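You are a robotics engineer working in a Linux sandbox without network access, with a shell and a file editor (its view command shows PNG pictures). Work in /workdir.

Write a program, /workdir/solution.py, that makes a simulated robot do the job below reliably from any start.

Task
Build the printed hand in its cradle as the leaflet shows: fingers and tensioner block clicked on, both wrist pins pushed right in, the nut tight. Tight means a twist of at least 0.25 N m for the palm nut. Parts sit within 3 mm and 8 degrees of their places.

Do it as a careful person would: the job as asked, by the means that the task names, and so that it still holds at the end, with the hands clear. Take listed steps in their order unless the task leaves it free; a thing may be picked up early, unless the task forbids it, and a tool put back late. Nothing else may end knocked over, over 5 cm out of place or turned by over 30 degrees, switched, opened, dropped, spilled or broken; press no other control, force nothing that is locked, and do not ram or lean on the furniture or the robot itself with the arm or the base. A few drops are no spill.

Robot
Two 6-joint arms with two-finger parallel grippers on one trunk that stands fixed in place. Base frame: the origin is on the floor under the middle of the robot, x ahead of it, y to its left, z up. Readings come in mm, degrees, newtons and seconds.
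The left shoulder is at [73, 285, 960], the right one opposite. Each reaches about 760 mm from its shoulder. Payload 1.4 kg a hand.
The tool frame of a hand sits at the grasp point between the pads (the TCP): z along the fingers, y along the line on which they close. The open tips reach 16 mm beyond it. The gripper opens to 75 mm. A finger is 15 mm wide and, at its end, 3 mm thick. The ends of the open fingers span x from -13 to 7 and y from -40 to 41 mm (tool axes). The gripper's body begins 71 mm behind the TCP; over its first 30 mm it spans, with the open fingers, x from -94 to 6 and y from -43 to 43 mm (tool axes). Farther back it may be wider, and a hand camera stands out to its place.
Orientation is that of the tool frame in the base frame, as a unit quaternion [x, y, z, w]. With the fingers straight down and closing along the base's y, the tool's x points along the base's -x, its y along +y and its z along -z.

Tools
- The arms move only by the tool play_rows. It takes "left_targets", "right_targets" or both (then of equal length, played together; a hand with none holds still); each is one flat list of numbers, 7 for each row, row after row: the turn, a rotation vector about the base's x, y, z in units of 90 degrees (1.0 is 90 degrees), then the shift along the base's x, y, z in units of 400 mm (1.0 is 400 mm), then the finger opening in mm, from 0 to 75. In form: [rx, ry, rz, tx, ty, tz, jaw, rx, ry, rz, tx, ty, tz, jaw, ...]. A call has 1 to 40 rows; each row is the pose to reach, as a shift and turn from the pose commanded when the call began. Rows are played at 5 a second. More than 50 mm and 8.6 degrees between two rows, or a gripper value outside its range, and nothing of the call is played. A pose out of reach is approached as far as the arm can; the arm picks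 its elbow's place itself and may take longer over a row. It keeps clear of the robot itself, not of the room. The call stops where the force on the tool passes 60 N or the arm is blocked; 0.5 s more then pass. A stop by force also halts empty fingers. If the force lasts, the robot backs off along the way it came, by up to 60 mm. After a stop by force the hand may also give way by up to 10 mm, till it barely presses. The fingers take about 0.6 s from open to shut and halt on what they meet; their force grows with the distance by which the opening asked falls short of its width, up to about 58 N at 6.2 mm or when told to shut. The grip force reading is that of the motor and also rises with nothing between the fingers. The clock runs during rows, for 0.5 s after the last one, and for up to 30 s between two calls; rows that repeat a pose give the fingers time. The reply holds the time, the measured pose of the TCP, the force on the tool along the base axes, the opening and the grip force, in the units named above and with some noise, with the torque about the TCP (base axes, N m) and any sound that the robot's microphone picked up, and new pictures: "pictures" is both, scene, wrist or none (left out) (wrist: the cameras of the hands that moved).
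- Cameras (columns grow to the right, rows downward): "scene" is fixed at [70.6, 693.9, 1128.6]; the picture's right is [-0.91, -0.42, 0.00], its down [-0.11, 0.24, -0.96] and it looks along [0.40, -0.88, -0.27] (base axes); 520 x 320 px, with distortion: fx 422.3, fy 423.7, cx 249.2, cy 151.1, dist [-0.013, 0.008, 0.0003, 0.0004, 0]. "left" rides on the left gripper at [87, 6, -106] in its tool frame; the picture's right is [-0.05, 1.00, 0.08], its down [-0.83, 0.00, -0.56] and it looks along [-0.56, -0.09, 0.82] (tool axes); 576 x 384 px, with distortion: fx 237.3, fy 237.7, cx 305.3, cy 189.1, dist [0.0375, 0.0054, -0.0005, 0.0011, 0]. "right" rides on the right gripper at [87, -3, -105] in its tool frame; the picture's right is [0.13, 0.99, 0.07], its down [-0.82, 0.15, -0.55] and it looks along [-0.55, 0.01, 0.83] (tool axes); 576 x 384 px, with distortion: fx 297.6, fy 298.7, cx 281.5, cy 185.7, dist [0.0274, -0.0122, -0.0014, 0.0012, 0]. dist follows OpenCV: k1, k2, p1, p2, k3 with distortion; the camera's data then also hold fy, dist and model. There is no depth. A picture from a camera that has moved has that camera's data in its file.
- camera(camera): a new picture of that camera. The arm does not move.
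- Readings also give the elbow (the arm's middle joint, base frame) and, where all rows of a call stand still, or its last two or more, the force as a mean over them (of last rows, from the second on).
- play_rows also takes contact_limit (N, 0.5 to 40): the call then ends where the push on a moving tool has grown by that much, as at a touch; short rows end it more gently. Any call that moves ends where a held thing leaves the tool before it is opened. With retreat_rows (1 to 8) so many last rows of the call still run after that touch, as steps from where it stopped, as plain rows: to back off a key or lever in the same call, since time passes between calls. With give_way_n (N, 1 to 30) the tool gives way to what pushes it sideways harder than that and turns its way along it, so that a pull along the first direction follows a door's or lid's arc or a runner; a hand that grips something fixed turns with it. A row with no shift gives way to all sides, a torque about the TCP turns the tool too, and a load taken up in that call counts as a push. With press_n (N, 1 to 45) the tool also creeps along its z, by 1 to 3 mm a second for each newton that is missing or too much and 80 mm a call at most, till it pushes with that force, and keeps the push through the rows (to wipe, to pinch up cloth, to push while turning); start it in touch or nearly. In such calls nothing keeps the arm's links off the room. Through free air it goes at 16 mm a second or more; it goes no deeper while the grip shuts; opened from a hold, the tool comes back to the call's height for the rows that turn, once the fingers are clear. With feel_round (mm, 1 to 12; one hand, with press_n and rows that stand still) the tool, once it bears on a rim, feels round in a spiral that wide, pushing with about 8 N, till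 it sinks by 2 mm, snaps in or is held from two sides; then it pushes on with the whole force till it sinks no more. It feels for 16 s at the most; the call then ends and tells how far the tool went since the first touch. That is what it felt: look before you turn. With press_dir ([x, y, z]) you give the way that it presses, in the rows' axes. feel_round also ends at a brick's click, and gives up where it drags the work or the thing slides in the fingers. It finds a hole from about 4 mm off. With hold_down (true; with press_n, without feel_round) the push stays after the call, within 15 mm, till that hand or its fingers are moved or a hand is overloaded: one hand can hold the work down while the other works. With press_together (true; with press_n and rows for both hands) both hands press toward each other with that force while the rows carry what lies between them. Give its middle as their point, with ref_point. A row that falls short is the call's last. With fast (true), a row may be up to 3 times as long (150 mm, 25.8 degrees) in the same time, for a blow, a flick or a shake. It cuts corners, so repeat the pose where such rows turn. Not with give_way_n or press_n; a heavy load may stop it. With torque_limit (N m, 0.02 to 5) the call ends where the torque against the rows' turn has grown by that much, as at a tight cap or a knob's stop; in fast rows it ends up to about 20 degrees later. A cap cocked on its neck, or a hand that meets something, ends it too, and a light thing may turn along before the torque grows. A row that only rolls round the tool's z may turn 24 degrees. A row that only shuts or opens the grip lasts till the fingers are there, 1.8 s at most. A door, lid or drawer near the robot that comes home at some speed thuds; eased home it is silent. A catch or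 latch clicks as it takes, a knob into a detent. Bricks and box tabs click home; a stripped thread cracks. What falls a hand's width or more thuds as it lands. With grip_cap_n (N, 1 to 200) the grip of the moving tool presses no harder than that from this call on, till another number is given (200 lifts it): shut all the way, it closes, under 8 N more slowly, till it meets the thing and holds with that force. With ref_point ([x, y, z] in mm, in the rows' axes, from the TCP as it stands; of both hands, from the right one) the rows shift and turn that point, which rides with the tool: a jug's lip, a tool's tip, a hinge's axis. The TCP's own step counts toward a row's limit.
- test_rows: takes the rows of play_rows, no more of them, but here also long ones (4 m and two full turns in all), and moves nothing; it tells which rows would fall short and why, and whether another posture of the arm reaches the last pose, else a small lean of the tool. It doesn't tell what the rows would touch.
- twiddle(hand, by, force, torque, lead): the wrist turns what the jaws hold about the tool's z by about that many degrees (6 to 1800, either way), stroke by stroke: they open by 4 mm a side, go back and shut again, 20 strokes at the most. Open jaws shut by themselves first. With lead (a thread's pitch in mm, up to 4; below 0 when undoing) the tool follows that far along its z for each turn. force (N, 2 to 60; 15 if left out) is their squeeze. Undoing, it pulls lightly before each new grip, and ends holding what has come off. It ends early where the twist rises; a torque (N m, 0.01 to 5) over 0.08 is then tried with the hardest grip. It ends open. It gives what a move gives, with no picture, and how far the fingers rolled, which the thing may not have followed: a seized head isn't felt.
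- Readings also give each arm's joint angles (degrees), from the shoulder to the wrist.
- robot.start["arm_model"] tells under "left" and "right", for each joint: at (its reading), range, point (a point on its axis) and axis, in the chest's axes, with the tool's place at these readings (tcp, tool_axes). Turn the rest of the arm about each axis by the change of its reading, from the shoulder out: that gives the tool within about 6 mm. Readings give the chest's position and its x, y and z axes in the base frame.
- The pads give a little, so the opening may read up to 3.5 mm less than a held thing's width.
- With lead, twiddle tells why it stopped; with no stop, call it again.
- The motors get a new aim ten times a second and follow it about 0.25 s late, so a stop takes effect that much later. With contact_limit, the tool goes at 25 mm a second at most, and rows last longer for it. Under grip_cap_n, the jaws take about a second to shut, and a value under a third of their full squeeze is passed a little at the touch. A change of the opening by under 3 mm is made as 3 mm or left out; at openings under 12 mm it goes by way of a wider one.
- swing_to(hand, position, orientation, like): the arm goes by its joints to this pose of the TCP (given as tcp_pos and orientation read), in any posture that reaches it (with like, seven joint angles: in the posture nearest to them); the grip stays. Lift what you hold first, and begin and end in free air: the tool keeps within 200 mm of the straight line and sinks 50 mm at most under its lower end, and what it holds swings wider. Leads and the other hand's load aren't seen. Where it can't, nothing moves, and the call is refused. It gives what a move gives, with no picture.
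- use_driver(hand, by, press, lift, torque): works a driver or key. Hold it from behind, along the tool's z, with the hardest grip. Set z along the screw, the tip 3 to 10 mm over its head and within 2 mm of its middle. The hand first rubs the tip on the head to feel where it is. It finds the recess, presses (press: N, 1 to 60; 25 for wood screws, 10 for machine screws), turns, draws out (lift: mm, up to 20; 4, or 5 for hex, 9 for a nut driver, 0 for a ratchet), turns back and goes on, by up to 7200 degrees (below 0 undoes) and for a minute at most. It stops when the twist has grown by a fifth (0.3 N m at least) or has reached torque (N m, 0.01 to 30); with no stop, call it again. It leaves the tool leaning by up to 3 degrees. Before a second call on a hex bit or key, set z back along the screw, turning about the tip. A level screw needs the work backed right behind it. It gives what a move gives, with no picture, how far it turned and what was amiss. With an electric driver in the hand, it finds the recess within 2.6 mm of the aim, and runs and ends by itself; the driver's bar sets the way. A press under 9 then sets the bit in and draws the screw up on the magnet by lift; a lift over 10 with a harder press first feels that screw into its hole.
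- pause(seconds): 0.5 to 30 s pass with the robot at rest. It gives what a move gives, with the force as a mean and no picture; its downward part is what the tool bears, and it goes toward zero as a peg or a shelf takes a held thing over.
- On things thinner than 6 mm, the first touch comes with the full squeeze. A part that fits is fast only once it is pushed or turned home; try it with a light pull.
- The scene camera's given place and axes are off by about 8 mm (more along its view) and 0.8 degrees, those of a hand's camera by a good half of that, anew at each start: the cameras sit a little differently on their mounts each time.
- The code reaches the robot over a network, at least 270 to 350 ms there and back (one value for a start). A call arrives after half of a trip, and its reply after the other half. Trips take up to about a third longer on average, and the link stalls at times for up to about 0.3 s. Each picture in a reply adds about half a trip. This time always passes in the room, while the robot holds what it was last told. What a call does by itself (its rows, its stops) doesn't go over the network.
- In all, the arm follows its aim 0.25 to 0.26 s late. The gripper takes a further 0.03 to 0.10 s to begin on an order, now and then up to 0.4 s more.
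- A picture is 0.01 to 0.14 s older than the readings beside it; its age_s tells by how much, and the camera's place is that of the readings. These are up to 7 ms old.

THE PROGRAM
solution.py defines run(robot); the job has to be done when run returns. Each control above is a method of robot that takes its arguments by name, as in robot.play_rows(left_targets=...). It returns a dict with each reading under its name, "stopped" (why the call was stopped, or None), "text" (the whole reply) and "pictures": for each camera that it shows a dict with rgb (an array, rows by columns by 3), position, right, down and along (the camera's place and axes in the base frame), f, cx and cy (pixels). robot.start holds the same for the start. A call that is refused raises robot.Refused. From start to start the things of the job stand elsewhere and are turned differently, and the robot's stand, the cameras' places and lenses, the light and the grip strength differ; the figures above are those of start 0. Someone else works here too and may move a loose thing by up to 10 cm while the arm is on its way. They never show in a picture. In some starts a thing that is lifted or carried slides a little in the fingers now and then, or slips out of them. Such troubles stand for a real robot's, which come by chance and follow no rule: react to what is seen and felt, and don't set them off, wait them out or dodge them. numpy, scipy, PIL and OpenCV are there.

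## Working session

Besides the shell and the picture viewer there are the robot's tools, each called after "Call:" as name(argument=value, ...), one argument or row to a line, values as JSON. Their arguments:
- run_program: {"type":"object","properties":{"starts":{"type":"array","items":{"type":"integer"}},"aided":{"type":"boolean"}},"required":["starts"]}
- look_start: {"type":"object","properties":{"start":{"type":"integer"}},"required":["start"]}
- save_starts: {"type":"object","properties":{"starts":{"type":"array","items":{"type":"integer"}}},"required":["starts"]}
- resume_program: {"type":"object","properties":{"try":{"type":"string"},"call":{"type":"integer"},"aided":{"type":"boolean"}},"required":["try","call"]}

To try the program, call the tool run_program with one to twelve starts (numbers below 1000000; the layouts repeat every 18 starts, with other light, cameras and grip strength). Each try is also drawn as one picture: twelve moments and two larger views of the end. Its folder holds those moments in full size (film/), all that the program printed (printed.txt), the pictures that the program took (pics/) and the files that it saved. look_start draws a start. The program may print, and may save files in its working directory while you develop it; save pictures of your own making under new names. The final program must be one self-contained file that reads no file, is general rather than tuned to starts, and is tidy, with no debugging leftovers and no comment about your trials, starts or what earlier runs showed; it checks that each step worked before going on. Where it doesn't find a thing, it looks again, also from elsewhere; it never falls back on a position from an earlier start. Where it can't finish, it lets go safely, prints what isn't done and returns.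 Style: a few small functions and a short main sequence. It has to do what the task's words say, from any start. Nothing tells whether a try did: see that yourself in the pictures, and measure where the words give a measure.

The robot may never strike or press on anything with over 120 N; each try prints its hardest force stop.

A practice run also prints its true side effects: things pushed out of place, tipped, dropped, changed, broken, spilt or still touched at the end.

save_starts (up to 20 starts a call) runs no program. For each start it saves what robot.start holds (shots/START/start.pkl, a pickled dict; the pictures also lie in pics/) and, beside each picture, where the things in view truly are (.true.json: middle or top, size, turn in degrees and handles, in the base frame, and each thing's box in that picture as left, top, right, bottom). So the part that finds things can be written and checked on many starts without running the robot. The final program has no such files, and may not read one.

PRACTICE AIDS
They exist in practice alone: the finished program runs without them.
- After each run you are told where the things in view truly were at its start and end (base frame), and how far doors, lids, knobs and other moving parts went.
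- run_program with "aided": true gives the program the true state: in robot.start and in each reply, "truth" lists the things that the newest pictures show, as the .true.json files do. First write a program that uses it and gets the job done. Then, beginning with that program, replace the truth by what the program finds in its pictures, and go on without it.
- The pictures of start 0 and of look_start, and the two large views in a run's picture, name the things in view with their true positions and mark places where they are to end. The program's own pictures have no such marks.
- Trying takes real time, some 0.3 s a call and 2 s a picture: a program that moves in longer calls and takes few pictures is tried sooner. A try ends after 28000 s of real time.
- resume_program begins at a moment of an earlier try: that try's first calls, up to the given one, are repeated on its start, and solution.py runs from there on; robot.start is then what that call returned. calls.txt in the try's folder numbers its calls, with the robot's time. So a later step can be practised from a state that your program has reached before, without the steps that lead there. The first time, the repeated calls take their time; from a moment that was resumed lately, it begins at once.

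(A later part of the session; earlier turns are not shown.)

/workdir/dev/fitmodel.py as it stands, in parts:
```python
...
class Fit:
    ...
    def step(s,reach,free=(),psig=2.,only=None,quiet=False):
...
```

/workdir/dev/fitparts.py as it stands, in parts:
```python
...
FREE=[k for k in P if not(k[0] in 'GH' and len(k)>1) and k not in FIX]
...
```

```bash
cd /workdir && cat dev/pm.py dev/params.json dev/base0.py
```

```text
# parametric models, units: mm at start 7's scale
import json,os
P=dict(
 px0=-149.5,px1=136,py0=-106,py1=137,pz=-14,tz=-17,bi=12,lx0=-108,lx1=-95,ly0=54,ly1=124,
 rx0=-137,rw0=47.5,rx1=0,rx2=67,rw2=56.5,fw=9.7,gx1=-131,gh=6,hx0=-117,hx1=-51,hw=33,hz0=20,hz1=35,pegy=22.2,pegr=3.8,pegh=7.5,pegh0=6,pegr1=2.6,
 e0=65,e1=84,e2=91,e3=85,e4=70,
 kx0=24.5,ky0=59,ka0=48,kx1=71.5,ky1=37.5,ka1=9,kx2=76.5,ky2=12.5,ka2=2.5,kx3=74.5,ky3=-13,ka3=-3.5,kx4=67,ky4=-38,ka4=-12,
 ax0=-11,aw0=31.2,ax1=42,aw1=46.5,ax2=54.5,ah=24,ix0=-6.5,iw0=27.5,iw1=40.5,floor=4,ex0=-31,ey0=26.5,ey1=32.5,eh=28,ec=4,wx=-21,wz=17,wr=3.2,
 sx=3.5,bossr=7,studr=2.9,studh=38,postx=28,postr=2.6,posth=28,holer=4.6,dotx=-12,dotr=3.8,tbx=-30,
 W=9,H=17.9,c1=3,c2=3.,c3=.7,fx0=8,fx1=7,fh=16.6,fc=4,fy0=4.7,fy1=9,pinz=9,pinr=1.6,gx0=-7,gx=9,gy=3.9,gz0=1,gz1=16.6,gc=4,slot=2.2,slotz=11,
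 L0=34,L1=46,L2=50,L3=48,L4=39,
 T0=31,T1=43,T2=47,T3=44,T4=37,C0=17,C1=25,C2=27,C3=25,C4=21,tw1=8.6,th1=17,tw2=7.4,th2=14.,tw3=4,th3=8,tm=6,tb3=1,
 barl=24.3,barw=7,barh=15,barc=2,barr=4,bardx=17,bardr=1.6,
 bl=19,bw=13,bh=15.5,bc=2,bdx=11,bdr=3,
 nr=12.3,nh=11,nhr=3,
 pr=9.7,pl=11,sl=17,sr=2.7,
 vx0=-10,vw0=31,vx1=43,vw1=45,vh=9,vc=2,vr=4,vr2=3.8,v1=22,v2=28,vs0=18,vs1=36,vsw=1,
 ux0=-121,ux1=-36,uw=40,uz0=24,uz1=43.5,ut=4.5,uex=-11,uey=33.8,ueh=27,uec=4,uex0=-44,ulx=-75,ull=12,ulw=6,ulh=54,upl=19,upw=13,uph=44.5,uhr=3.6,
)
if os.path.exists('dev/params.json'): P.update(json.load(open('dev/params.json')))
class NS:
    def __init__(s,d): s.__dict__.update(d)
def section(p,w=None,h=None,b=0):
    w=w or p.W; h=h or p.H; k=w/p.W
    return mirrored([(w,b),(w,h-p.c1*k),(w-p.c2*k,h-p.c3*k),(0.001,h)],0)
def fork(p,x):
    side=[(x-p.fx0,0),(x+p.fx1-p.fc,0),(x+p.fx1,p.fc),(x+p.fx1,p.fh-p.fc),(x+p.fx1-p.fc,p.fh),(x-p.fx0,p.fh)]
    return [(prism(side,s*p.fy0,s*p.fy1,1),'own') for s in (1,-1)]+[(prism(circle(x,p.pinz,p.pinr,12),-p.fy0,p.fy0,1),'steel')]
def hook(p):
    return [(prism([(p.gx0,p.slotz),(p.gx0,p.gz1-p.gc),(p.gx0+p.gc,p.gz1),(p.gx,p.gz1),(p.gx,p.slotz)],-p.gy,p.gy,1),'own'),
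            (box(p.gx0,-p.slot,-p.gy,p.gy,p.gz0,p.slotz),'own'),(box(p.slot,p.gx,-p.gy,p.gy,p.gz0,p.slotz),'own')]
def link(p,i):
    L=getattr(p,f'L{i}'); return hook(p)+[(prism(section(p),p.gx,L-p.fx0,0),'own')]+fork(p,L)
def ring(o,x): return np.insert(o,0,x,axis=1)
def tip(p,i):
    T=getattr(p,f'T{i}');C=getattr(p,f'C{i}'); mid=ring(section(p,p.tw1,p.th1),C)
    return hook(p)+[(np.vstack([ring(section(p),p.gx),mid]),'own'),(np.vstack([mid,ring(section(p,p.tw2,p.th2),T-p.tm),ring(section(p,p.tw3,p.th3,p.tb3),T)]),'black')]
def knuckle(p,i): return at(getattr(p,f'kx{i}'),getattr(p,f'ky{i}'),0,getattr(p,f'ka{i}'))
def arch(w,z0,z1,n=11):
    R=(w*w+(z1-z0)**2)/(2*(z1-z0)); a=np.linspace(-1,1,n)*np.arcsin(min(1,w/R)); return np.c_[R*np.sin(a),z1-R+R*np.cos(a)]
def cradle(p):
    S=[(box(p.px0,p.px1,p.py0,p.py1,p.tz,p.pz),'plate'),(box(p.lx0,p.lx1,p.ly0,p.ly1,p.pz-1,p.pz+.1),'white'),
       (box(p.rx0,p.rx1,-p.rw0,p.rw0,p.pz,0),'own'),(prism(mirrored([(p.rx1,p.rw0),(p.rx2,p.rw2)],1),p.pz,0),'own'),
       (box(p.rx0,p.gx1,-p.rw0,p.rw0,0,p.gh),'own'),(prism(np.vstack([arch(p.hw,p.hz0,p.hz1),[(p.hw,0),(-p.hw,0)]]),p.hx0,p.hx1,0),'own')]
    S+=[(moved(knuckle(p,i),box(-28,getattr(p,f'e{i}'),-p.fw,p.fw,p.pz,0)),'own') for i in range(5)]
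    S+=[(np.vstack([prism(circle(0,s*p.pegy,p.pegr),0,p.pegh0),prism(circle(0,s*p.pegy,p.pegr1),1,p.pegh)]),'steel') for s in (1,-1)]
    return S
def palm(p):
    wo=p.aw0+(p.aw1-p.aw0)*(p.ix0-p.ax0)/(p.ax1-p.ax0)
    S=[(prism(mirrored([(p.ax0,p.aw0),(p.ix0,wo)],1),0,p.ah),'own'),(box(p.ax1,p.ax2,-p.aw1,p.aw1,0,p.ah),'own'),(prism(mirrored([(p.ix0,p.iw0),(p.ax1,p.iw1)],1),0,p.floor),'own'),
       (prism(circle(p.sx,0,p.bossr),p.floor,p.ah),'own'),(prism(circle(p.sx,0,p.studr),p.ah,p.studh),'steel'),(prism(circle(p.postx,0,p.postr),p.floor,p.posth),'steel')]
    for s in (1,-1):
        S+=[(prism([(p.ix0,s*p.iw0),(p.ix0,s*wo),(p.ax1,s*p.aw1),(p.ax1,s*p.iw1)],0,p.ah),'own'),
            (prism([(p.ax0,0),(p.ex0+p.ec,0),(p.ex0,p.ec),(p.ex0,p.eh-p.ec),(p.ex0+p.ec,p.eh),(p.ax0-p.ec,p.eh),(p.ax0,p.ah)],s*p.ey0,s*p.ey1,1),'own'),
            (prism(circle(p.wx,p.wz,p.wr),s*(p.ey0-.1),s*(p.ey1+.1),1),'hole'),(prism(circle(0,s*p.pegy,p.holer),1,p.floor+.1),'hole')]
    for i in range(5):
        S+=[(moved(knuckle(p,i),c),t) for c,t in fork(p,0)+[(prism(section(p),-23 if i else p.tbx,-p.fx0,0),'own'),(prism(circle(p.dotx,0,p.dotr),10,p.H+.1),'dot')]]
    return S
def slab(l,w,c): return mirrored(mirrored([(l,w-c),(l-c,w)],0),1)
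def bar(p): return [(prism(slab(p.barw,p.barl,p.barc),0,p.barh),'own')]+[(prism(circle(0,y,r),1,p.barh+.1),'hole') for y,r in ((0,p.barr),(p.bardx,p.bardr),(-p.bardx,p.bardr))]
def block(p): return [(prism(slab(p.bl,p.bw,p.bc),0,p.bh),'own')]+[(prism(circle(x*p.bdx,0,p.bdr),1,p.bh+.1),'steel') for x in (-1,0,1)]
def nut(p): return [(prism(circle(0,0,p.nr,24),0,p.nh),'own'),(prism(circle(0,0,p.nhr),1,p.nh+.1),'hole')]
def pin(p):
    z=p.pr*.866; return [(prism(circle(0,z,p.pr,6),-p.pl,0,0),'black'),(prism(circle(0,z,p.sr),0,p.sl,0),'steel')]
def cover(p):
    S=[(prism(mirrored([(p.vx0,p.vw0),(p.vx1-p.vc,p.vw1),(p.vx1,p.vw1-p.vc)],1),0,p.vh),'own'),(prism(circle(p.sx,0,p.vr),1,p.vh+.1),'hole'),(prism(circle(p.postx,0,p.vr2),1,p.vh+.1),'hole')]
    return S+[(box(p.vs0,p.vs1,y-p.vsw,y+p.vsw,1,p.vh+.1),'dot') for y in (p.v1,p.v2,-p.v1,-p.v2)]
def cuff(p):
    o=np.vstack([[(-p.uw,0)],arch(p.uw,p.uz0,p.uz1),[(p.uw,0)]]); w=p.uw-p.ut; n=np.vstack([[(-w,0)],arch(w,p.uz0-p.ut*.4,p.uz1-p.ut),[(w,0)]])
    S=[(prism([o[i],o[i+1],n[i+1],n[i]],p.ux0,p.ux1,0),'own') for i in range(len(o)-1)]
    S+=[(box(p.ulx-p.upl,p.ulx+p.upl,-p.upw,p.upw,p.uph-2,p.uph),'own'),(box(p.ulx-p.ull,p.ulx+p.ull,-p.ulw,p.ulw,p.uph,p.ulh),'own')]
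    for s in (1,-1):
        S+=[(prism([(p.ux1,0),(p.uex-p.uec,0),(p.uex,p.uec),(p.uex,p.ueh-p.uec),(p.uex-p.uec,p.ueh),(p.ux1+p.uec,p.ueh),(p.ux1,p.ueh-p.uec)],s*p.uey,s*p.uw,1),'own'),
            (prism(circle(p.wx,p.wz,p.uhr),s*(p.uey-.1),s*(p.uw+.1),1),'hole')]
    return S
MODELS=dict(cradle=cradle,palm=palm,bar=bar,block=block,nut=nut,pin=pin,cover=cover,cuff=cuff)
for i in range(5): MODELS[f'link{i}']=lambda p,i=i:link(p,i); MODELS[f'tip{i}']=lambda p,i=i:tip(p,i)
for k,v in dict(Gx=5.5,Gb0=-4.5,Gz0=15.5,Gt0=3,Gi0=0.,Gz1=-11.5,Gb1=-23,Gt1=8.2,Gi1=1,Gz2=-55,Gb2=-56,Gt2=26.4,Gi2=3,Gz3=-63.5,Gb3=-80,Hz1=-11.5,Hb1=-26,Ht1=7.8,Hz2=-52.5,Hb2=-56,Ht2=23.8,Hz3=-71,Hz4=-65,Hy=-35.5).items(): P.setdefault(k,v)
def jaw(p,long,s):
    lv=[(p.Gz0,p.Gb0,p.Gi0,p.Gt0)]+([(p.Hz1,p.Hb1,p.Gi1,p.Ht1),(p.Hz2,p.Hb2,p.Gi2,p.Ht2),(p.Hz3,-94,p.Gi2,p.Ht2)] if long else [(p.Gz1,p.Gb1,p.Gi1,p.Gt1),(p.Gz2,p.Gb2,p.Gi2,p.Gt2),(p.Gz3,p.Gb3,p.Gi2,p.Gt2)])
    R=[np.array([(x,s*y,z) for x in (b,p.Gx) for y in (i,t)]) for z,b,i,t in lv]
    S=[(np.vstack([a,b]),'black') for a,b in zip(R,R[1:])]
    if long: S.append((box(-45,p.Gx,s*p.Hy,s*p.Gi2,p.Hz3,p.Hz4),'black'))
    return S
for l in (0,1):
    for s in (1,-1): MODELS[f'jaw{l}{s}']=lambda p,l=l,s=s:jaw(p,l,s)
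{"Gb0": -6.378, "Gz0": 14.152, "Gt0": 2.69, "Gz1": -12.245, "Gb1": -29.982, "Gt1": 7.393, "Gz2": -54.529, "Gb2": -65.744, "Gt2": 25.131, "Gz3": -62.501, "Gb3": -79.946, "Hz1": -12.54, "Hb1": -30.548, "Ht1": 7.515, "Hz2": -49.536, "Hb2": -61.906, "Ht2": 22.965, "Hz3": -69.103, "Hz4": -64.254, "Hy": -35.145, "Gx": 5.668, "px0": -146.859, "px1": 137.435, "py0": -100.489, "py1": 133.651, "pz": -13.301, "tz": -13.338, "lx0": -105.387, "lx1": -93.39, "ly0": 52.76, "ly1": 124.498, "rx0": -132.829, "rw0": 47.278, "rx1": -1.465, "rx2": 67.154, "rw2": 56.629, "fw": 9.804, "gx1": -128.974, "gh": 5.509, "hx0": -115.943, "hx1": -50.422, "hw": 34.976, "hz0": 21.488, "hz1": 36.173, "pegy": 22.305, "pegr": 2.62, "pegh": 9.464, "pegh0": 6.002, "pegr1": 2.756, "e0": 66.314, "e1": 84.867, "e2": 92.758, "e3": 87.428, "e4": 72.558, "kx0": 21.884, "ky0": 59.652, "ka0": 45.658, "kx1": 71.336, "ky1": 39.059, "ka1": 9.986, "kx2": 76.651, "ky2": 13.177, "ka2": 2.864, "kx3": 74.552, "ky3": -13.205, "ka3": -4.457, "kx4": 67.162, "ky4": -39.047, "ka4": -12.647, "ax0": -12.299, "aw0": 32.24, "ax1": 41.622, "aw1": 47.513, "ax2": 54.371, "ah": 20.635, "ix0": -7.886, "iw0": 27.976, "iw1": 41.703, "floor": 4.026, "ex0": -32.151, "ey0": 26.209, "ey1": 32.194, "eh": 23.327, "ec": 3.252, "wx": -20.425, "wz": 13.31, "wr": 2.81, "sx": 2.535, "bossr": 7.375, "studr": 3.001, "studh": 36.836, "postx": 27.99, "postr": 3.152, "posth": 26.751, "holer": 4.379, "dotr": 3.886, "W": 7.774, "H": 18.287, "c1": 2.192, "c2": 3.507, "c3": 0.696, "fx0": 7.95, "fx1": 8.106, "fh": 13.663, "fc": 3.882, "fy0": 4.145, "fy1": 8.444, "pinz": 9.007, "pinr": 0.0, "gx0": -7.303, "gx": 9.023, "gy": 3.665, "gz0": 2.171, "gz1": 16.496, "gc": 4.011, "slot": 2.659, "slotz": 9.827, "L0": 34.931, "L1": 43.293, "L2": 47.975, "L3": 45.693, "L4":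 37.177, "T0": 33.801, "T1": 42.366, "T2": 45.865, "T3": 42.423, "T4": 35.747, "C0": 19.078, "C1": 27.787, "C2": 31.184, "C3": 27.766, "C4": 21.065, "tw1": 7.815, "th1": 17.258, "tw2": 6.616, "th2": 14.118, "tw3": 4.418, "th3": 7.587, "tm": 3.506, "tb3": 0.05, "barl": 24.504, "barw": 6.921, "barh": 14.128, "barc": 2.163, "barr": 3.511, "bardx": 18.191, "bardr": 1.38, "bl": 20.257, "bw": 13.905, "bh": 15.059, "bc": 2.235, "bdx": 11.693, "bdr": 2.34, "nr": 12.445, "nh": 11.458, "nhr": 3.156, "pr": 9.548, "pl": 10.716, "sl": 15.57, "sr": 3.092, "vx0": -11.299, "vw0": 31.873, "vx1": 41.807, "vw1": 45.45, "vh": 8.315, "vc": 4.113, "vr": 3.19, "vr2": 3.173, "v1": 21.452, "v2": 28.899, "vs0": 17.992, "vs1": 35.996, "vsw": 0.0, "ux0": -121.719, "ux1": -32.01, "uw": 37.688, "uz0": 25.405, "uz1": 41.733, "ut": 4.638, "uex": -11.623, "uey": 34.201, "ueh": 24.325, "uec": 1.672, "uex0": -44.0, "ulx": -74.722, "ull": 12.75, "ulw": 7.066, "ulh": 52.187, "upl": 20.131, "upw": 13.854, "uph": 42.764, "uhr": 3.589}import numpy as np, pickle, time
from scipy.spatial.transform import Rotation as Rot
DOWN=Rot.from_quat([0,1,0,0])
def ori(yaw=0,pitch=0,roll=0):
    return Rot.from_euler('z',yaw,degrees=True)*Rot.from_euler('y',-pitch,degrees=True)*Rot.from_euler('x',roll,degrees=True)*DOWN
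def ik(side,p,R):
    sg=1 if side=='right' else -1
    M=R.as_matrix(); x,z=M[:,0],M[:,2]
    W=np.array(p)-166.3*z-44*x-[60,-300*sg,960]
    ph=np.arctan2(W[1],W[0]); r=np.array([np.cos(ph),np.sin(ph),0]); n=np.array([-r[1],r[0],0])
    b=z-n*(z@n); b/=np.linalg.norm(b); a=np.cross(n,b)
    q5=np.arccos(sg*(z@n)); q6=sg*np.arctan2(np.cross(a,x)@z,a@x)
    J=W-74*b-20*r; u,v=J@r,J[2]; d=np.hypot(u,v); l1,l2=264,np.hypot(60,245)
    if d>l1+l2-.01: return None
    e=np.arccos((d*d-l1*l1-l2*l2)/(2*l1*l2)); q1=np.arctan2(u,v)-np.arctan2(l2*np.sin(e),l1+l2*np.cos(e)); q3=e+np.arctan2(60,245)
    q4=(np.arctan2(b@r,b[2])-q1-q3+np.pi)%(2*np.pi)-np.pi
    return np.degrees([sg*ph,q1,q3,q4,q5,q6])
LO=np.array([-140,-80,32,-84,10,-114]);HI=np.array([140,110,165,85,170,114])
def ok(side,p,R):
    q=ik(side,p,R); return q is not None and (q>LO).all() and (q<HI).all()
LOG=[]
class Arm:
    def __init__(s,robot,name):
        s.r=robot; s.n=name; s.last=robot.start
        s.p=np.array(robot.start[name+'_tcp_pos'],float); s.R=Rot.from_quat(robot.start[name+'_orientation']); s.jaw=75.
    def pos(s): return np.array(s.last[s.n+'_tcp_pos'],float)
    def rot(s): return Rot.from_quat(s.last[s.n+'_orientation'])
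    def rep(s,r,verbose=False):
        s.last=r
        print(s.n,'cmd',s.p.round(1),'err',(s.pos()-s.p).round(1),(s.rot()*s.R.inv()).as_rotvec(degrees=True).round(1),'F',r[s.n+'_ft_force'],'open',r[s.n+'_opening'],'t',r['t'],r['stopped'])
        for l in r['text'].split('\n'):
            if verbose or not l.startswith(('t:','left_','right_','chest','left joints','right joints')): print('   ',l)
        return r
    def swing(s,p,R):
        r=s.r.swing_to(hand=s.n,position=[float(x) for x in p],orientation=[float(x) for x in R.as_quat()])
        s.p=np.array(p,float); s.R=R
        return s.rep(r)
    def go(s,p=None,R=None,jaw=None,step=35,hold=0,verbose=False,**kw):
        p=s.p if p is None else np.array(p,float); R=s.R if R is None else R
        if jaw is not None: s.jaw=jaw
        dv=(R*s.R.inv()).as_rotvec(degrees=True); dp=p-s.p
        n=int(max(1,np.ceil(np.linalg.norm(dp)/step),np.ceil(np.linalg.norm(dv)/7)))
        rows=[]
        for i in list(range(1,n+1))+[n]*hold: rows+=list(dv*i/n/90)+list(dp*i/n/400)+[s.jaw]
        r=s.r.play_rows(**{s.n+'_targets':[float(x) for x in rows]},**kw)
        s.p=p; s.R=R
        return s.rep(r,verbose)
    def shot(s,tag='',cam=None):
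        r=s.r.camera(camera=cam or s.n); r['tag']=tag; r['cmd']=(s.p,s.R.as_quat()); r['prev']={k:v for k,v in s.last.items() if k!='pictures'}; LOG.append(r); return r
def save(): pickle.dump(LOG,open('log.pkl','wb'))
```

```bash
cd /workdir && cat dev/fitmodel.py dev/fitparts.py dev/sfm.py; ls dev v | head -120
```

```text
exec(open('dev/sfm.py').read().split("if __name__")[0])
exec(open('src/10_geometry.py').read());exec(open('src/30_picture.py').read());exec(open('dev/pm.py').read())
SC=json.load(open('data/scales.json'))
class Fit:
    """obs: (picture, model, [var names], fn(vars)->T incl. scale)"""
    def __init__(s): s.v={}; s.v0={}; s.sig={}; s.obs=[]; s.P0=dict(P)
    def var(s,n,x,sig): 
        if n not in s.v: s.v[n]=np.array(x,float); s.v0[n]=np.array(x,float); s.sig[n]=np.ones(len(x))*sig
        return n
    def step(s,reach,free=(),psig=2.,only=None,quiet=False):
        off={};n=0
        for k in s.v: off[k]=n; n+=len(s.v[k])
        free=list(free); N=n+len(free); H=np.zeros((N,N)); g=np.zeros(N)
        for k in s.v:
            i=off[k]+np.arange(len(s.v[k])); H[i,i]+=s.sig[k]**-2; g[i]+=(s.v0[k]-s.v[k])/s.sig[k]**2
        for j,k in enumerate(free): H[n+j,n+j]+=psig**-2; g[n+j]+=(s.P0[k]-P[k])/psig**2*.3
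        s.sh={};dv={};st={}
        for m in set(o[1] for o in s.obs):
            s.sh[m]=Shape(MODELS[m](NS(P)),2.5 if m=='cradle' else 1.2); L=[];I=[]
            for j,k in enumerate(free):
                d=(np.vstack([c for c,_ in MODELS[m](NS({**P,k:P[k]+.01}))])-s.sh[m].corners)/.01
                if abs(d).max()>1e-6: L.append(d);I.append(n+j)
            dv[m]=(np.array(L).reshape(len(L),len(s.sh[m].corners),3),I)
        s.score=[]
        for pic,m,names,fn in s.obs:
            sh=s.sh[m]; T=fn(*[s.v[k] for k in names]); s.score.append(0)
            idx=sh.edges(inv(T)[:3,3]); X,px,nr=pic.outline(sh,T,idx); k=pic.shows(px)&(X[:,2]>20)
            if k.sum()<15: continue
            idx,X,px,nr=idx[k],X[k],px[k],nr[k]; r,c=pic.nearest_edges(px,nr,reach)
            a=nr*np.diag(pic.K)[:2]/X[:,2:]; D=np.c_[a,-(a*X[:,:2]).sum(1)/X[:,2]]
            J=[];I=[]
            for k in names:
                for j in range(len(s.v[k])):
                    s.v[k][j]+=1e-3; T2=fn(*[s.v[q] for q in names]); s.v[k][j]-=1e-3
                    J.append(((moved(T2,sh.points[idx])-X)*D).sum(1)/1e-3); I.append(off[k]+j)
            R=sh.rows[idx]; d=dv[m][0]; dp=d[:,R[:,0].astype(int)]*(1-R[:,3:4])+d[:,R[:,1].astype(int)]*R[:,3:4]
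            J=np.vstack([np.array(J),((dp@T[:3,:3].T)*D).sum(2)]).T; I=np.array(I+dv[m][1])
            sg=max(.4,reach*.3); w=c*sh.share[idx]/(1+(r/sg)**2)**2/sg**2*.1
            H[np.ix_(I,I)]+=(J.T*w)@J; g[I]+=(J.T*w)@r
            st.setdefault(m,[]).extend(abs(r[c>.5])); s.score[-1]=np.mean(c*(abs(r)<1))
        d=np.linalg.solve(H,g)*1.4; s.sd=dict(zip(free,np.sqrt(np.diag(inv(H)))[n:]))
        for k in s.v: s.v[k]+=d[off[k]:off[k]+len(s.v[k])]
        for j,k in enumerate(free): P[k]+=d[n+j]
        if not quiet: print(reach,' '.join('%s %.2f'%(m,np.median(v)) for m,v in sorted(st.items())))
    def draw(s,pic,z=3,model=None,size=None):
        im=cv2.resize((255*(pic.rgb[...,::-1]/255)**.7).astype(np.uint8),None,fx=z,fy=z,interpolation=cv2.INTER_CUBIC); c=None
        for p,m,names,fn in s.obs:
            if p is not pic: continue
            sh=s.sh[m]; T=fn(*[s.v[k] for k in names]); X,px,nr=pic.outline(sh,T,sh.edges(inv(T)[:3,3])); k=pic.shows(px)&(X[:,2]>20)
            if m==model and k.any() and (c is None or k.sum()/X[:,2].mean()>best): c=(px[k].min(0)+px[k].max(0))/2*z; best=k.sum()/X[:,2].mean()
            for u in px[k]: cv2.circle(im,tuple((((u+.5)*z-.5)*8).astype(int).tolist()),6,(0,255,0),-1,cv2.LINE_AA,3)
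        if size: im=cv2.getRectSubPix(im,size,tuple(c.round()))
        return im[::-1,::-1]
def grid(ims,cols,out='v/a.png'):
    ims=list(ims)+[ims[0]*0]*(-len(ims)%cols); cv2.imwrite(out,np.vstack([np.hstack(ims[i:i+cols]) for i in range(0,len(ims),cols)]))
def mount(s,h):
    d=pickle.load(open(f'shots/{s}/start.pkl','rb')); return inv(fk(h,np.delete(d['arm_model'][h]['at'],2)))@campose(d['pictures'][h]),d
def keep(keys):
    o=json.load(open('dev/params.json')) if os.path.exists('dev/params.json') else {}
    o.update({k:round(float(P[k]),3) for k in keys}); json.dump(o,open('dev/params.json','w'))
exec(open('dev/fitmodel.py').read())
F=Fit(); pics={}; MT=pickle.load(open('data/mounts.p','rb'))
def smat(s): return np.diag([s,s,s,1.])
TM=['palm','bar','cover','cuff','pin','pin']+[f'{k}{i}' for i in range(5) for k in ('link','tip')]
def truthpose(m,t,s):
    p=NS(P); c=np.vstack([c for c,_ in MODELS[m](p)]); a=getattr(p,'ka'+m[-1]) if m[-1].isdigit() else 0
    c=moved(at(yaw=a),c); mid=(c.min(0)+c.max(0))/2
    T=at(*t['centre'][:2],0,t['yaw']+(90 if m!='pin' else PINYAW))@at(*(-mid[:2]*s),0,a); return [T[0,3],T[1,3],yaw_of(T)]
PINYAW=180
def gripmask(pic,X,h,op):
    m=np.zeros(pic.free.shape,np.uint8); sg=1 if h=='left' else -1
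    S=[c+[0,side*op/2,0] for l,side in ((1,sg),(0,-sg)) for c,_ in jaw(NS(P),l,side)]+[box(-94,2,-48,48,-110,-70)]
    for c in S: cv2.fillConvexPoly(m,cv2.convexHull(pic.pixels(moved(inv(X),c)).astype(np.int32)),1)
    pic.free&=cv2.dilate(m,np.ones((7,7)))==0
def session(tag,s,h,off,extra,skip=()):
    X,d=mount(s,h); tr=json.load(open(f'shots/{s}/pics/000_scene.true.json'))['things']; z=tr[0]['foot_top_z'][0]
    a=F.var('arm'+tag,off,np.array([.01,3,3,3,3,3])); e=F.var('mnt'+tag,MT[f'm{s}{h}'],np.array([.2,.2,.2,.5,.5,1])); w=F.var('w'+tag,[0,0,0,0],np.array([20,20,10,2]))
    inst=[(m,F.var(f'o{tag}_{i}',truthpose(m,{**t,'yaw':t['yaw']+180*(i==4)},SC[s]),1.)) for i,(m,t) in enumerate(zip(TM,tr)) if i not in skip]+[(m,F.var(f'o{tag}_{m}',x,10 if m=='cradle' else 1)) for m,x in extra]
    mine=[]
    for f in sorted(glob.glob(f'data/s{tag}_*.pkl')):
        if 'jaw' in f: continue
        p=pickle.load(open(f,'rb'))['pictures'][h]; pic=pics[f[5:-4]]=Picture(p); T=campose(p)@inv(X); q=ik(h,T[:3,3],Rot.from_matrix(T[:3,:3])); gripmask(pic,X@untwist(F.v[e]),h,75)
        c=F.var('c'+f,np.zeros(6),np.array([.15]*3+[.3]*3))
        FK=functools.lru_cache(8)(lambda a,q=q:fk(h,q+a))
        for m,o in inst:
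            fn=lambda a,e,w,c,o,FK=FK,m=m:inv(FK(tuple(a))@X@untwist(e)@untwist(c))@at(450+w[0],w[1],w[2],w[3])@at(o[0]-450,o[1],z-(P['tz']*SC[s] if m=='cradle' else 0),o[2])@smat(SC[s])
            n=[a,e,w,c,o]; T=fn(*[F.v[k] for k in n])
            if T[2,3]>30 and norm(T[:3,3])<(420 if m=='cradle' else 330) and (m=='cradle' or pic.shows(pic.pixels(T[:3,3]))): mine.append((pic,m,n,fn))
    F.obs+=mine
    # coarse world shift
    sh={m:Shape(MODELS[m](NS(P)),4) for m,_ in inst}
    def search(obs,G):
        tot=0
        for pic,m,n,fn in obs:
            T=fn(*[F.v[k] for k in n]); R=T[:3,:3]/SC[s]@at(yaw=-F.v[n[4]][2])[:3,:3]; E=np.tile(T,(len(G),1,1)); E[:,:3,3]+=G@R.T
            tot=tot+pic.agreement(sh[m],E,sh[m].edges(inv(T)[:3,3]),1.5)
        return G[tot.argmax()],tot.max()/len(obs)
    g=np.arange(-20,20.1,1.5); b=search([o for o in mine if o[1]!='cradle'][::3],np.array(list(itertools.product(g,g,g[6:-6])))); F.v[w][:3]=b[0]; print(tag,b,len(mine))
    ob=[o for o in mine if o[1]=='cradle']
    if ob: g=np.arange(-45,45,1.5); b=search(ob,np.array(list(itertools.product(g,g,[0])))); F.v[ob[0][2][4]][:2]+=b[0][:2]; print(b)
def show(names,model,z,size,cols,out='v/a.png'): grid([F.draw(pics[n],z,model,size) for n in names],cols,out)
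def setup():
    session('0',0,'right',[0,.18,.97,2.79,-2.68,3.82],[('cradle',[443,-268,7.26])],[12])
    session('7',7,'left',[0,.39,.12,-2.94,-1.16,-.53],[('cradle',[430,235,-6])])
    session('7r',7,'right',[0,1.56,.2,-3.49,1.56,-3.57],[('nut',[465,-165,0]),('block',[448,-61,175])])
    session('14',14,'left',[0,1.32,.73,-.77,-1.93,.44],[])

FIX='bi dotx tbx ky0_ pinz_'.split()
FREE=[k for k in P if not(k[0] in 'GH' and len(k)>1) and k not in FIX]
def report(): print(' '.join('%s=%.1f%s'%(k,P[k],'?' if F.sd[k]>.3 else '') for k in FREE))
if __name__=='__main__':
    setup()
    for r in (6,5,4): F.step(r,quiet=r>4)
    for r in (6,6,5,5,4,4,4,3,3,3,3,2,2,2): F.step(r,FREE,quiet=True)
    F.step(2,FREE); report(); keep(FREE)
    print({k:v for k,v in F.v.items() if k[0] in 'awm' or 'cradle' in k and k[0]=='o'})
    pickle.dump(F.v,open('data/vars.p','wb'))
    grid([F.draw(pics[n],1.6) for n in ('s0_cradle00','s7_cradle08','s0_cradle08','s7_palm01')],2)
    show(['s7_palm0%d'%i for i in (9,8,4,6)],'palm',3,(800,640),2,'v/b.png')
    show(['s14_cuff0%d'%i for i in (1,3,5,9)]+['s14_cover01','s7_cover01'],'cuff',3,(600,520),3,'v/c.png') if 0 else None
    grid([F.draw(pics[n],z,m,(480,420)) for n,m,z in [('s14_cuff01','cuff',3),('s14_cuff03','cuff',3),('s14_cuff05','cuff',3),('s7_cover01','cover',3),('s7_rlink04','link1',4),('s7_rlink07','link1',4),('s0_ytip02','tip3',4),('s0_ytip05','tip3',4),('s0_pin06','pin',5),('s0_bar02','bar',4),('s0_block02','block',4),('s7r_nut01','nut',6)]],4,'v/c.png')
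import pickle,glob,numpy as np,cv2,sys
from scipy.spatial.transform import Rotation as Rot
from scipy.optimize import least_squares
import scipy.sparse as sp
np.set_printoptions(suppress=True,precision=2,linewidth=170)
exec(open('dev/base0.py').read())
def fk(side,q):
    sg=1 if side=='right' else -1
    P=np.array([[60,0,0],[80,0,0],[80,0,264],[20,0,509],[20,0,583],[20,0,583.]])+[0,-300*sg,960]
    A=np.array([[0,0,sg],[0,1,0],[0,1,0],[0,1,0],[sg,0,0],[0,1,0.]])
    T=np.eye(4); T[:3,:3]=np.array([[1,0,0],[0,0,-sg],[0,sg,0]]).T; T[:3,3]=P[5]+[44,166.3*sg,0]
    for j in range(5,-1,-1):
        R=cv2.Rodrigues(A[j]*np.radians(q[j]))[0]; M=np.eye(4); M[:3,:3]=R; M[:3,3]=P[j]-R@P[j]; T=M@T
    return T
def se3(x):
    T=np.eye(4); T[:3,:3]=cv2.Rodrigues(np.radians(np.array(x[:3],float)))[0]; T[:3,3]=x[3:6]; return T
def vec(T): return np.r_[Rot.from_matrix(T[:3,:3]).as_rotvec(degrees=True),T[:3,3]]
def campose(p):
    T=np.eye(4); T[:3,:3]=Rot.from_matrix(np.array([p['right'],p['down'],p['along']]).T).as_matrix(); T[:3,3]=p['position']; return T
def toolpose(r,h):
    T=np.eye(4); T[:3,:3]=Rot.from_quat(r[h+'_orientation']).as_matrix(); T[:3,3]=r[h+'_tcp_pos']; return T
if __name__=='__main__':
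  s=sys.argv[1]
  F=sorted(glob.glob(f'data/s{s}_*.pkl')); D=[pickle.load(open(f,'rb')) for f in F]; h=list(D[0]['pictures'])[0]; P=[d['pictures'][h] for d in D]
  p=P[0]; K=np.array([[p['f'],0,p['cx']],[0,p['fy'],p['cy']],[0,0,1]]); dist=np.array(p['dist'],float)
  G=np.array([cv2.cvtColor(p['rgb'],cv2.COLOR_RGB2GRAY) for p in P])
  sat=np.array([np.ptp(p['rgb'],axis=2) for p in P]).mean(0); mask=cv2.erode((cv2.GaussianBlur(sat,(0,0),2)>0.45*np.median(sat[:100])).astype(np.uint8),np.ones((13,13)))
  mask[300:]=0
  cv2.imwrite('v/m.png',mask*255)
  sift=cv2.SIFT_create(1500,contrastThreshold=0.015); kp=[];de=[]
  for g in G:
    k,d=sift.detectAndCompute(g,mask); kp.append(np.c_[cv2.undistortPoints(np.array([a.pt for a in k])[:,None]-0.25,K,dist)[:,0],np.ones(len(k))]); de.append(np.sqrt(d/d.sum(1,keepdims=True)))
  C0=np.array([campose(p) for p in P]); Tl=np.array([toolpose(d['prev'],h) for d in D]); 
  X=np.linalg.inv(Tl)@C0; xm=np.median([vec(x) for x in X],0); print('mount',xm,np.std([vec(x) for x in X],0)); X=se3(xm); Tl=C0@np.linalg.inv(X)
  Q=np.array([ik(h,T[:3,3],Rot.from_matrix(T[:3,:3])) for T in Tl])
  def epi(C,I,J,A,B):
    a=np.einsum('nij,nj->ni',C[I,:3,:3],A);b=np.einsum('nij,nj->ni',C[J,:3,:3],B);t=C[J,:3,3]-C[I,:3,3]
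    n1=np.cross(t,a);n2=np.cross(t,b); return (n1*b).sum(1)/np.sqrt((n1**2).sum(1)+(n2**2).sum(1))*K[0,0]
  I=[];J=[];A=[];B=[]
  for i in range(len(P)):
    for j in range(i):
      S=de[i]@de[j].T; o=np.argpartition(-S,1,axis=1)[:,:2]; d=np.sqrt(np.maximum(0,2-2*np.take_along_axis(S,o,1))); g=(d[:,0]<0.8*d[:,1])&(S.argmax(0)[o[:,0]]==np.arange(len(S)))
      a=kp[i][g];b=kp[j][o[g,0]]
      if len(a)<6: continue
      g=abs(epi(C0,[i]*len(a),[j]*len(a),a,b))<25
      if g.sum()>=8: I+=[i]*g.sum();J+=[j]*g.sum();A+=list(a[g]);B+=list(b[g])
  I,J,A,B=map(np.array,(I,J,A,B)); print(len(I))
  def model(x): return np.array([fk(h,q+x[:6])@X@se3(x[6:12]) for q in Q])
  x=np.zeros(12)
  for sc in (8,3,1):
    r=least_squares(lambda x:np.r_[epi(model(x),I,J,A,B),x/np.r_[[3]*6,[.5]*3,[4]*3]*.5],x,loss='cauchy',f_scale=sc);x=r.x; print(x,np.percentile(abs(r.fun),[25,50,75]))
  C1=model(x); g=abs(epi(C1,I,J,A,B))<5; I,J,A,B=I[g],J[g],A[g],B[g]; n=len(P)
  S=sp.lil_matrix((len(I)+6*n,6*n))
  for k in range(6): S[np.arange(len(I)),I*6+k]=1;S[np.arange(len(I)),J*6+k]=1
  S[len(I)+np.arange(6*n),np.arange(6*n)]=1
  free=lambda y:np.array([c@se3(v) for c,v in zip(C1,y.reshape(-1,6))])
  r=least_squares(lambda y:np.r_[epi(free(y),I,J,A,B),(y.reshape(-1,6)/[.5,.5,.5,2,2,2]).ravel()*.3],np.zeros(6*n),loss='cauchy',f_scale=.5,jac_sparsity=S,max_nfev=60)
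  print(np.percentile(abs(r.fun[:len(I)]),[25,50,75])); cnt=np.bincount(np.r_[I,J],minlength=n); print(r.x.reshape(-1,6)[cnt>80].std(0),(cnt>80).sum())
  pickle.dump({f[5:-4]:(c,k) for f,c,k in zip(F,free(r.x),cnt)},open(f'data/poses{s}.p','wb'))
  for i in range(0,n,6): 
    T=free(r.x)[i]@np.linalg.inv(X@se3(x[6:])); print(F[i],cnt[i],Q[i].round(),T[:3,3]-Tl[i,:3,3],vec(T@np.linalg.inv(Tl[i]))[:3],vec(np.linalg.inv(Tl[i])@T)[:3])
dev:
base0.py
crops.py
fitgrip.py
fitmodel.py
fitparts.py
ortho.py
params.json
pm.py
sfm.py
sheet.py

v:
a.png
all_left.png
all_right.png
all_scene.png
b.png
c.png
m.png
```

View /workdir/start0/pics/000_scene.png

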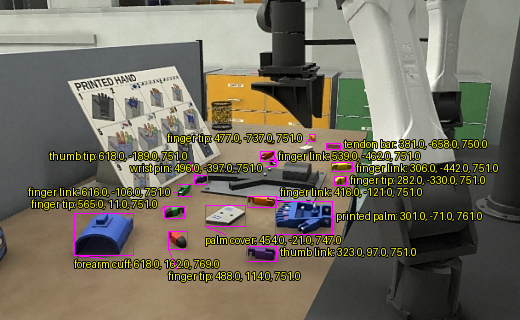

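```bash
cd /workdir && export OMP_NUM_THREADS=1 OPENBLAS_NUM_THREADS=1 && python3 - <<'E'
import json
p=json.load(open('dev/params.json'))
p.update(tz=-17.,pz=-14,pinr=1.7,vsw=1.0,py0=-96,W=8.4,uw=39.95,uey=34.2,H=18.0,barh=14.8,vh=9.1,ulh=53.9,studh=38,uph=44,uz1=43,ah=21.5)
json.dump(p,open('dev/params.json','w'))
s=open('dev/fitparts.py').read()
s=s.replace("FIX='bi dotx tbx ky0_ pinz_'.split()","FIX='bi dotx tbx pinr vsw'.split()")
s=s.replace("(6,6,5,5,4,4,4,3,3,3,3,2,2,2)","(3,3,3,2,2,2,2,2,1.5,1.5,1.5)")
s=s.replace("'s0_block02'","'s7r_block02'").replace("F.step(2,FREE)","F.step(1.5,FREE)")
open('dev/fitparts.py','w').write(s)
E
time python3 dev/fitparts.py
```

```text
0 (array([-17. ,  11.5,  -2. ]), np.float32(0.18967406)) 164
(array([18.,  0.,  0.]), np.float32(0.16349411))
7 (array([10., -2., -5.]), np.float32(0.32129592)) 131
(array([4.5, 1.5, 0. ]), np.float32(0.13759871))
7r (array([  8.5,  -6.5, -11. ]), np.float32(0.24748003)) 169
14 (array([ -3.5,  -6.5, -11. ]), np.float32(0.33101368)) 85
4 bar 0.53 block 0.42 cover 0.57 cradle 0.92 cuff 0.77 link0 0.45 link1 0.62 link2 0.57 link3 0.43 link4 0.46 nut 0.40 palm 0.47 pin 0.69 tip0 0.54 tip1 0.59 tip2 0.73 tip3 1.08 tip4 0.48
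1.5 bar 0.20 block 0.26 cover 0.25 cradle 0.33 cuff 0.35 link0 0.28 link1 0.32 link2 0.31 link3 0.25 link4 0.31 nut 0.31 palm 0.26 pin 0.32 tip0 0.27 tip1 0.26 tip2 0.32 tip3 0.32 tip4 0.22
px0=-144.8 px1=134.6 py0=-94.7 py1=131.9 pz=-14.1 tz=-20.4 lx0=-103.7 lx1=-91.8 ly0=51.9 ly1=124.7? rx0=-131.6 rw0=46.6 rx1=-1.7? rx2=65.5 rw2=55.2 fw=9.9 gx1=-127.6 gh=4.7 hx0=-115.1 hx1=-49.5 hw=34.1 hz0=22.1 hz1=37.1 pegy=22.2 pegr=2.6 pegh=8.1 pegh0=6.0? pegr1=2.6 e0=63.6 e1=80.8 e2=88.1 e3=83.0 e4=68.2 kx0=21.9 ky0=60.1 ka0=46.0 kx1=71.6 ky1=39.2 ka1=9.9 kx2=76.9 ky2=13.2 ka2=3.0 kx3=74.8 ky3=-13.2 ka3=-4.0 kx4=67.5 ky4=-39.1 ka4=-12.0 ax0=-12.7 aw0=32.3 ax1=41.4 aw1=47.6 ax2=54.1 ah=20.7 ix0=-8.3 iw0=28.0 iw1=41.8 floor=4.1 ex0=-32.6 ey0=26.3 ey1=32.2 eh=23.7 ec=4.1 wx=-20.9 wz=14.3 wr=2.6 sx=2.2 bossr=7.4 studr=3.0 studh=37.0 postx=27.7 postr=3.2 posth=26.9 holer=4.6 dotr=3.8 W=7.9 H=18.1 c1=2.4 c2=3.6 c3=0.3 fx0=8.5 fx1=7.6 fh=13.7 fc=3.9 fy0=4.1 fy1=8.5 pinz=7.9 gx0=-7.3 gx=9.0 gy=3.7 gz0=2.3 gz1=16.6 gc=4.0 slot=2.7 slotz=10.0 L0=35.5 L1=43.9 L2=48.5 L3=46.1 L4=37.7? T0=33.8 T1=42.2 T2=45.8 T3=42.4 T4=35.1? C0=19.1 C1=27.7 C2=31.1 C3=27.8 C4=21.1? tw1=8.0 th1=17.2 tw2=6.8 th2=14.3 tw3=4.5 th3=7.9? tm=3.5 tb3=0.0 barl=24.5 barw=6.9 barh=14.1 barc=2.2 barr=3.6 bardx=18.2 bardr=1.4 bl=20.2 bw=13.9 bh=15.0 bc=2.2 bdx=11.7 bdr=2.3 nr=12.4 nh=11.4 nhr=3.2 pr=9.6 pl=10.6 sl=15.6 sr=3.1 vx0=-11.7 vw0=31.9 vx1=41.5 vw1=45.5 vh=8.3 vc=4.2 vr=3.2 vr2=3.2 v1=20.2 v2=27.7 vs0=15.2 vs1=34.1 ux0=-122.2 ux1=-32.7 uw=39.9 uz0=25.8 uz1=41.9 ut=4.8 uex=-12.7 uey=33.9 ueh=23.6 uec=2.2 uex0=-44.0? ulx=-75.4 ull=12.7 ulw=7.3 ulh=52.5 upl=20.0 upw=14.1 uph=43.1 uhr=3.5
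{'arm0': array([-0.  , -0.41,  0.99,  2.73, -2.74,  4.  ]), 'mnt0': array([ 0.02,  0.11, -0.15,  7.13,  1.86,  5.61]), 'w0': array([-18.98,  10.22,   0.91,   0.49]), 'o0_cradle': array([ 461.87, -268.59,    6.81]), 'arm7': array([ 0.  , -0.1 ,  0.21, -2.91, -1.12, -0.65]), 'mnt7': array([-0.37, -0.17, -0.11, -2.99, -1.78,  3.52]), 'w7': array([10.75, -2.68, -1.41, -0.12]), 'o7_cradle': array([434.7 , 236.6 ,  -4.48]), 'arm7r': array([ 0.  ,  0.44,  0.51, -3.46,  1.91, -3.65]), 'mnt7r': array([-0.24,  0.16,  0.14,  0.32,  0.96, -9.56]), 'w7r': array([11.79, -6.81, -4.59, -0.57]), 'arm14': array([-0.  ,  0.1 ,  0.67, -0.32, -2.11,  0.3 ]), 'mnt14': array([ 0.1 , -0.35, -0.16, -1.21, -0.59, -5.47]), 'w14': array([-4.19, -5.97, -3.47, -0.44])}
real	1m20.236s
user	1m20.589s
sys	0m2.203s
```

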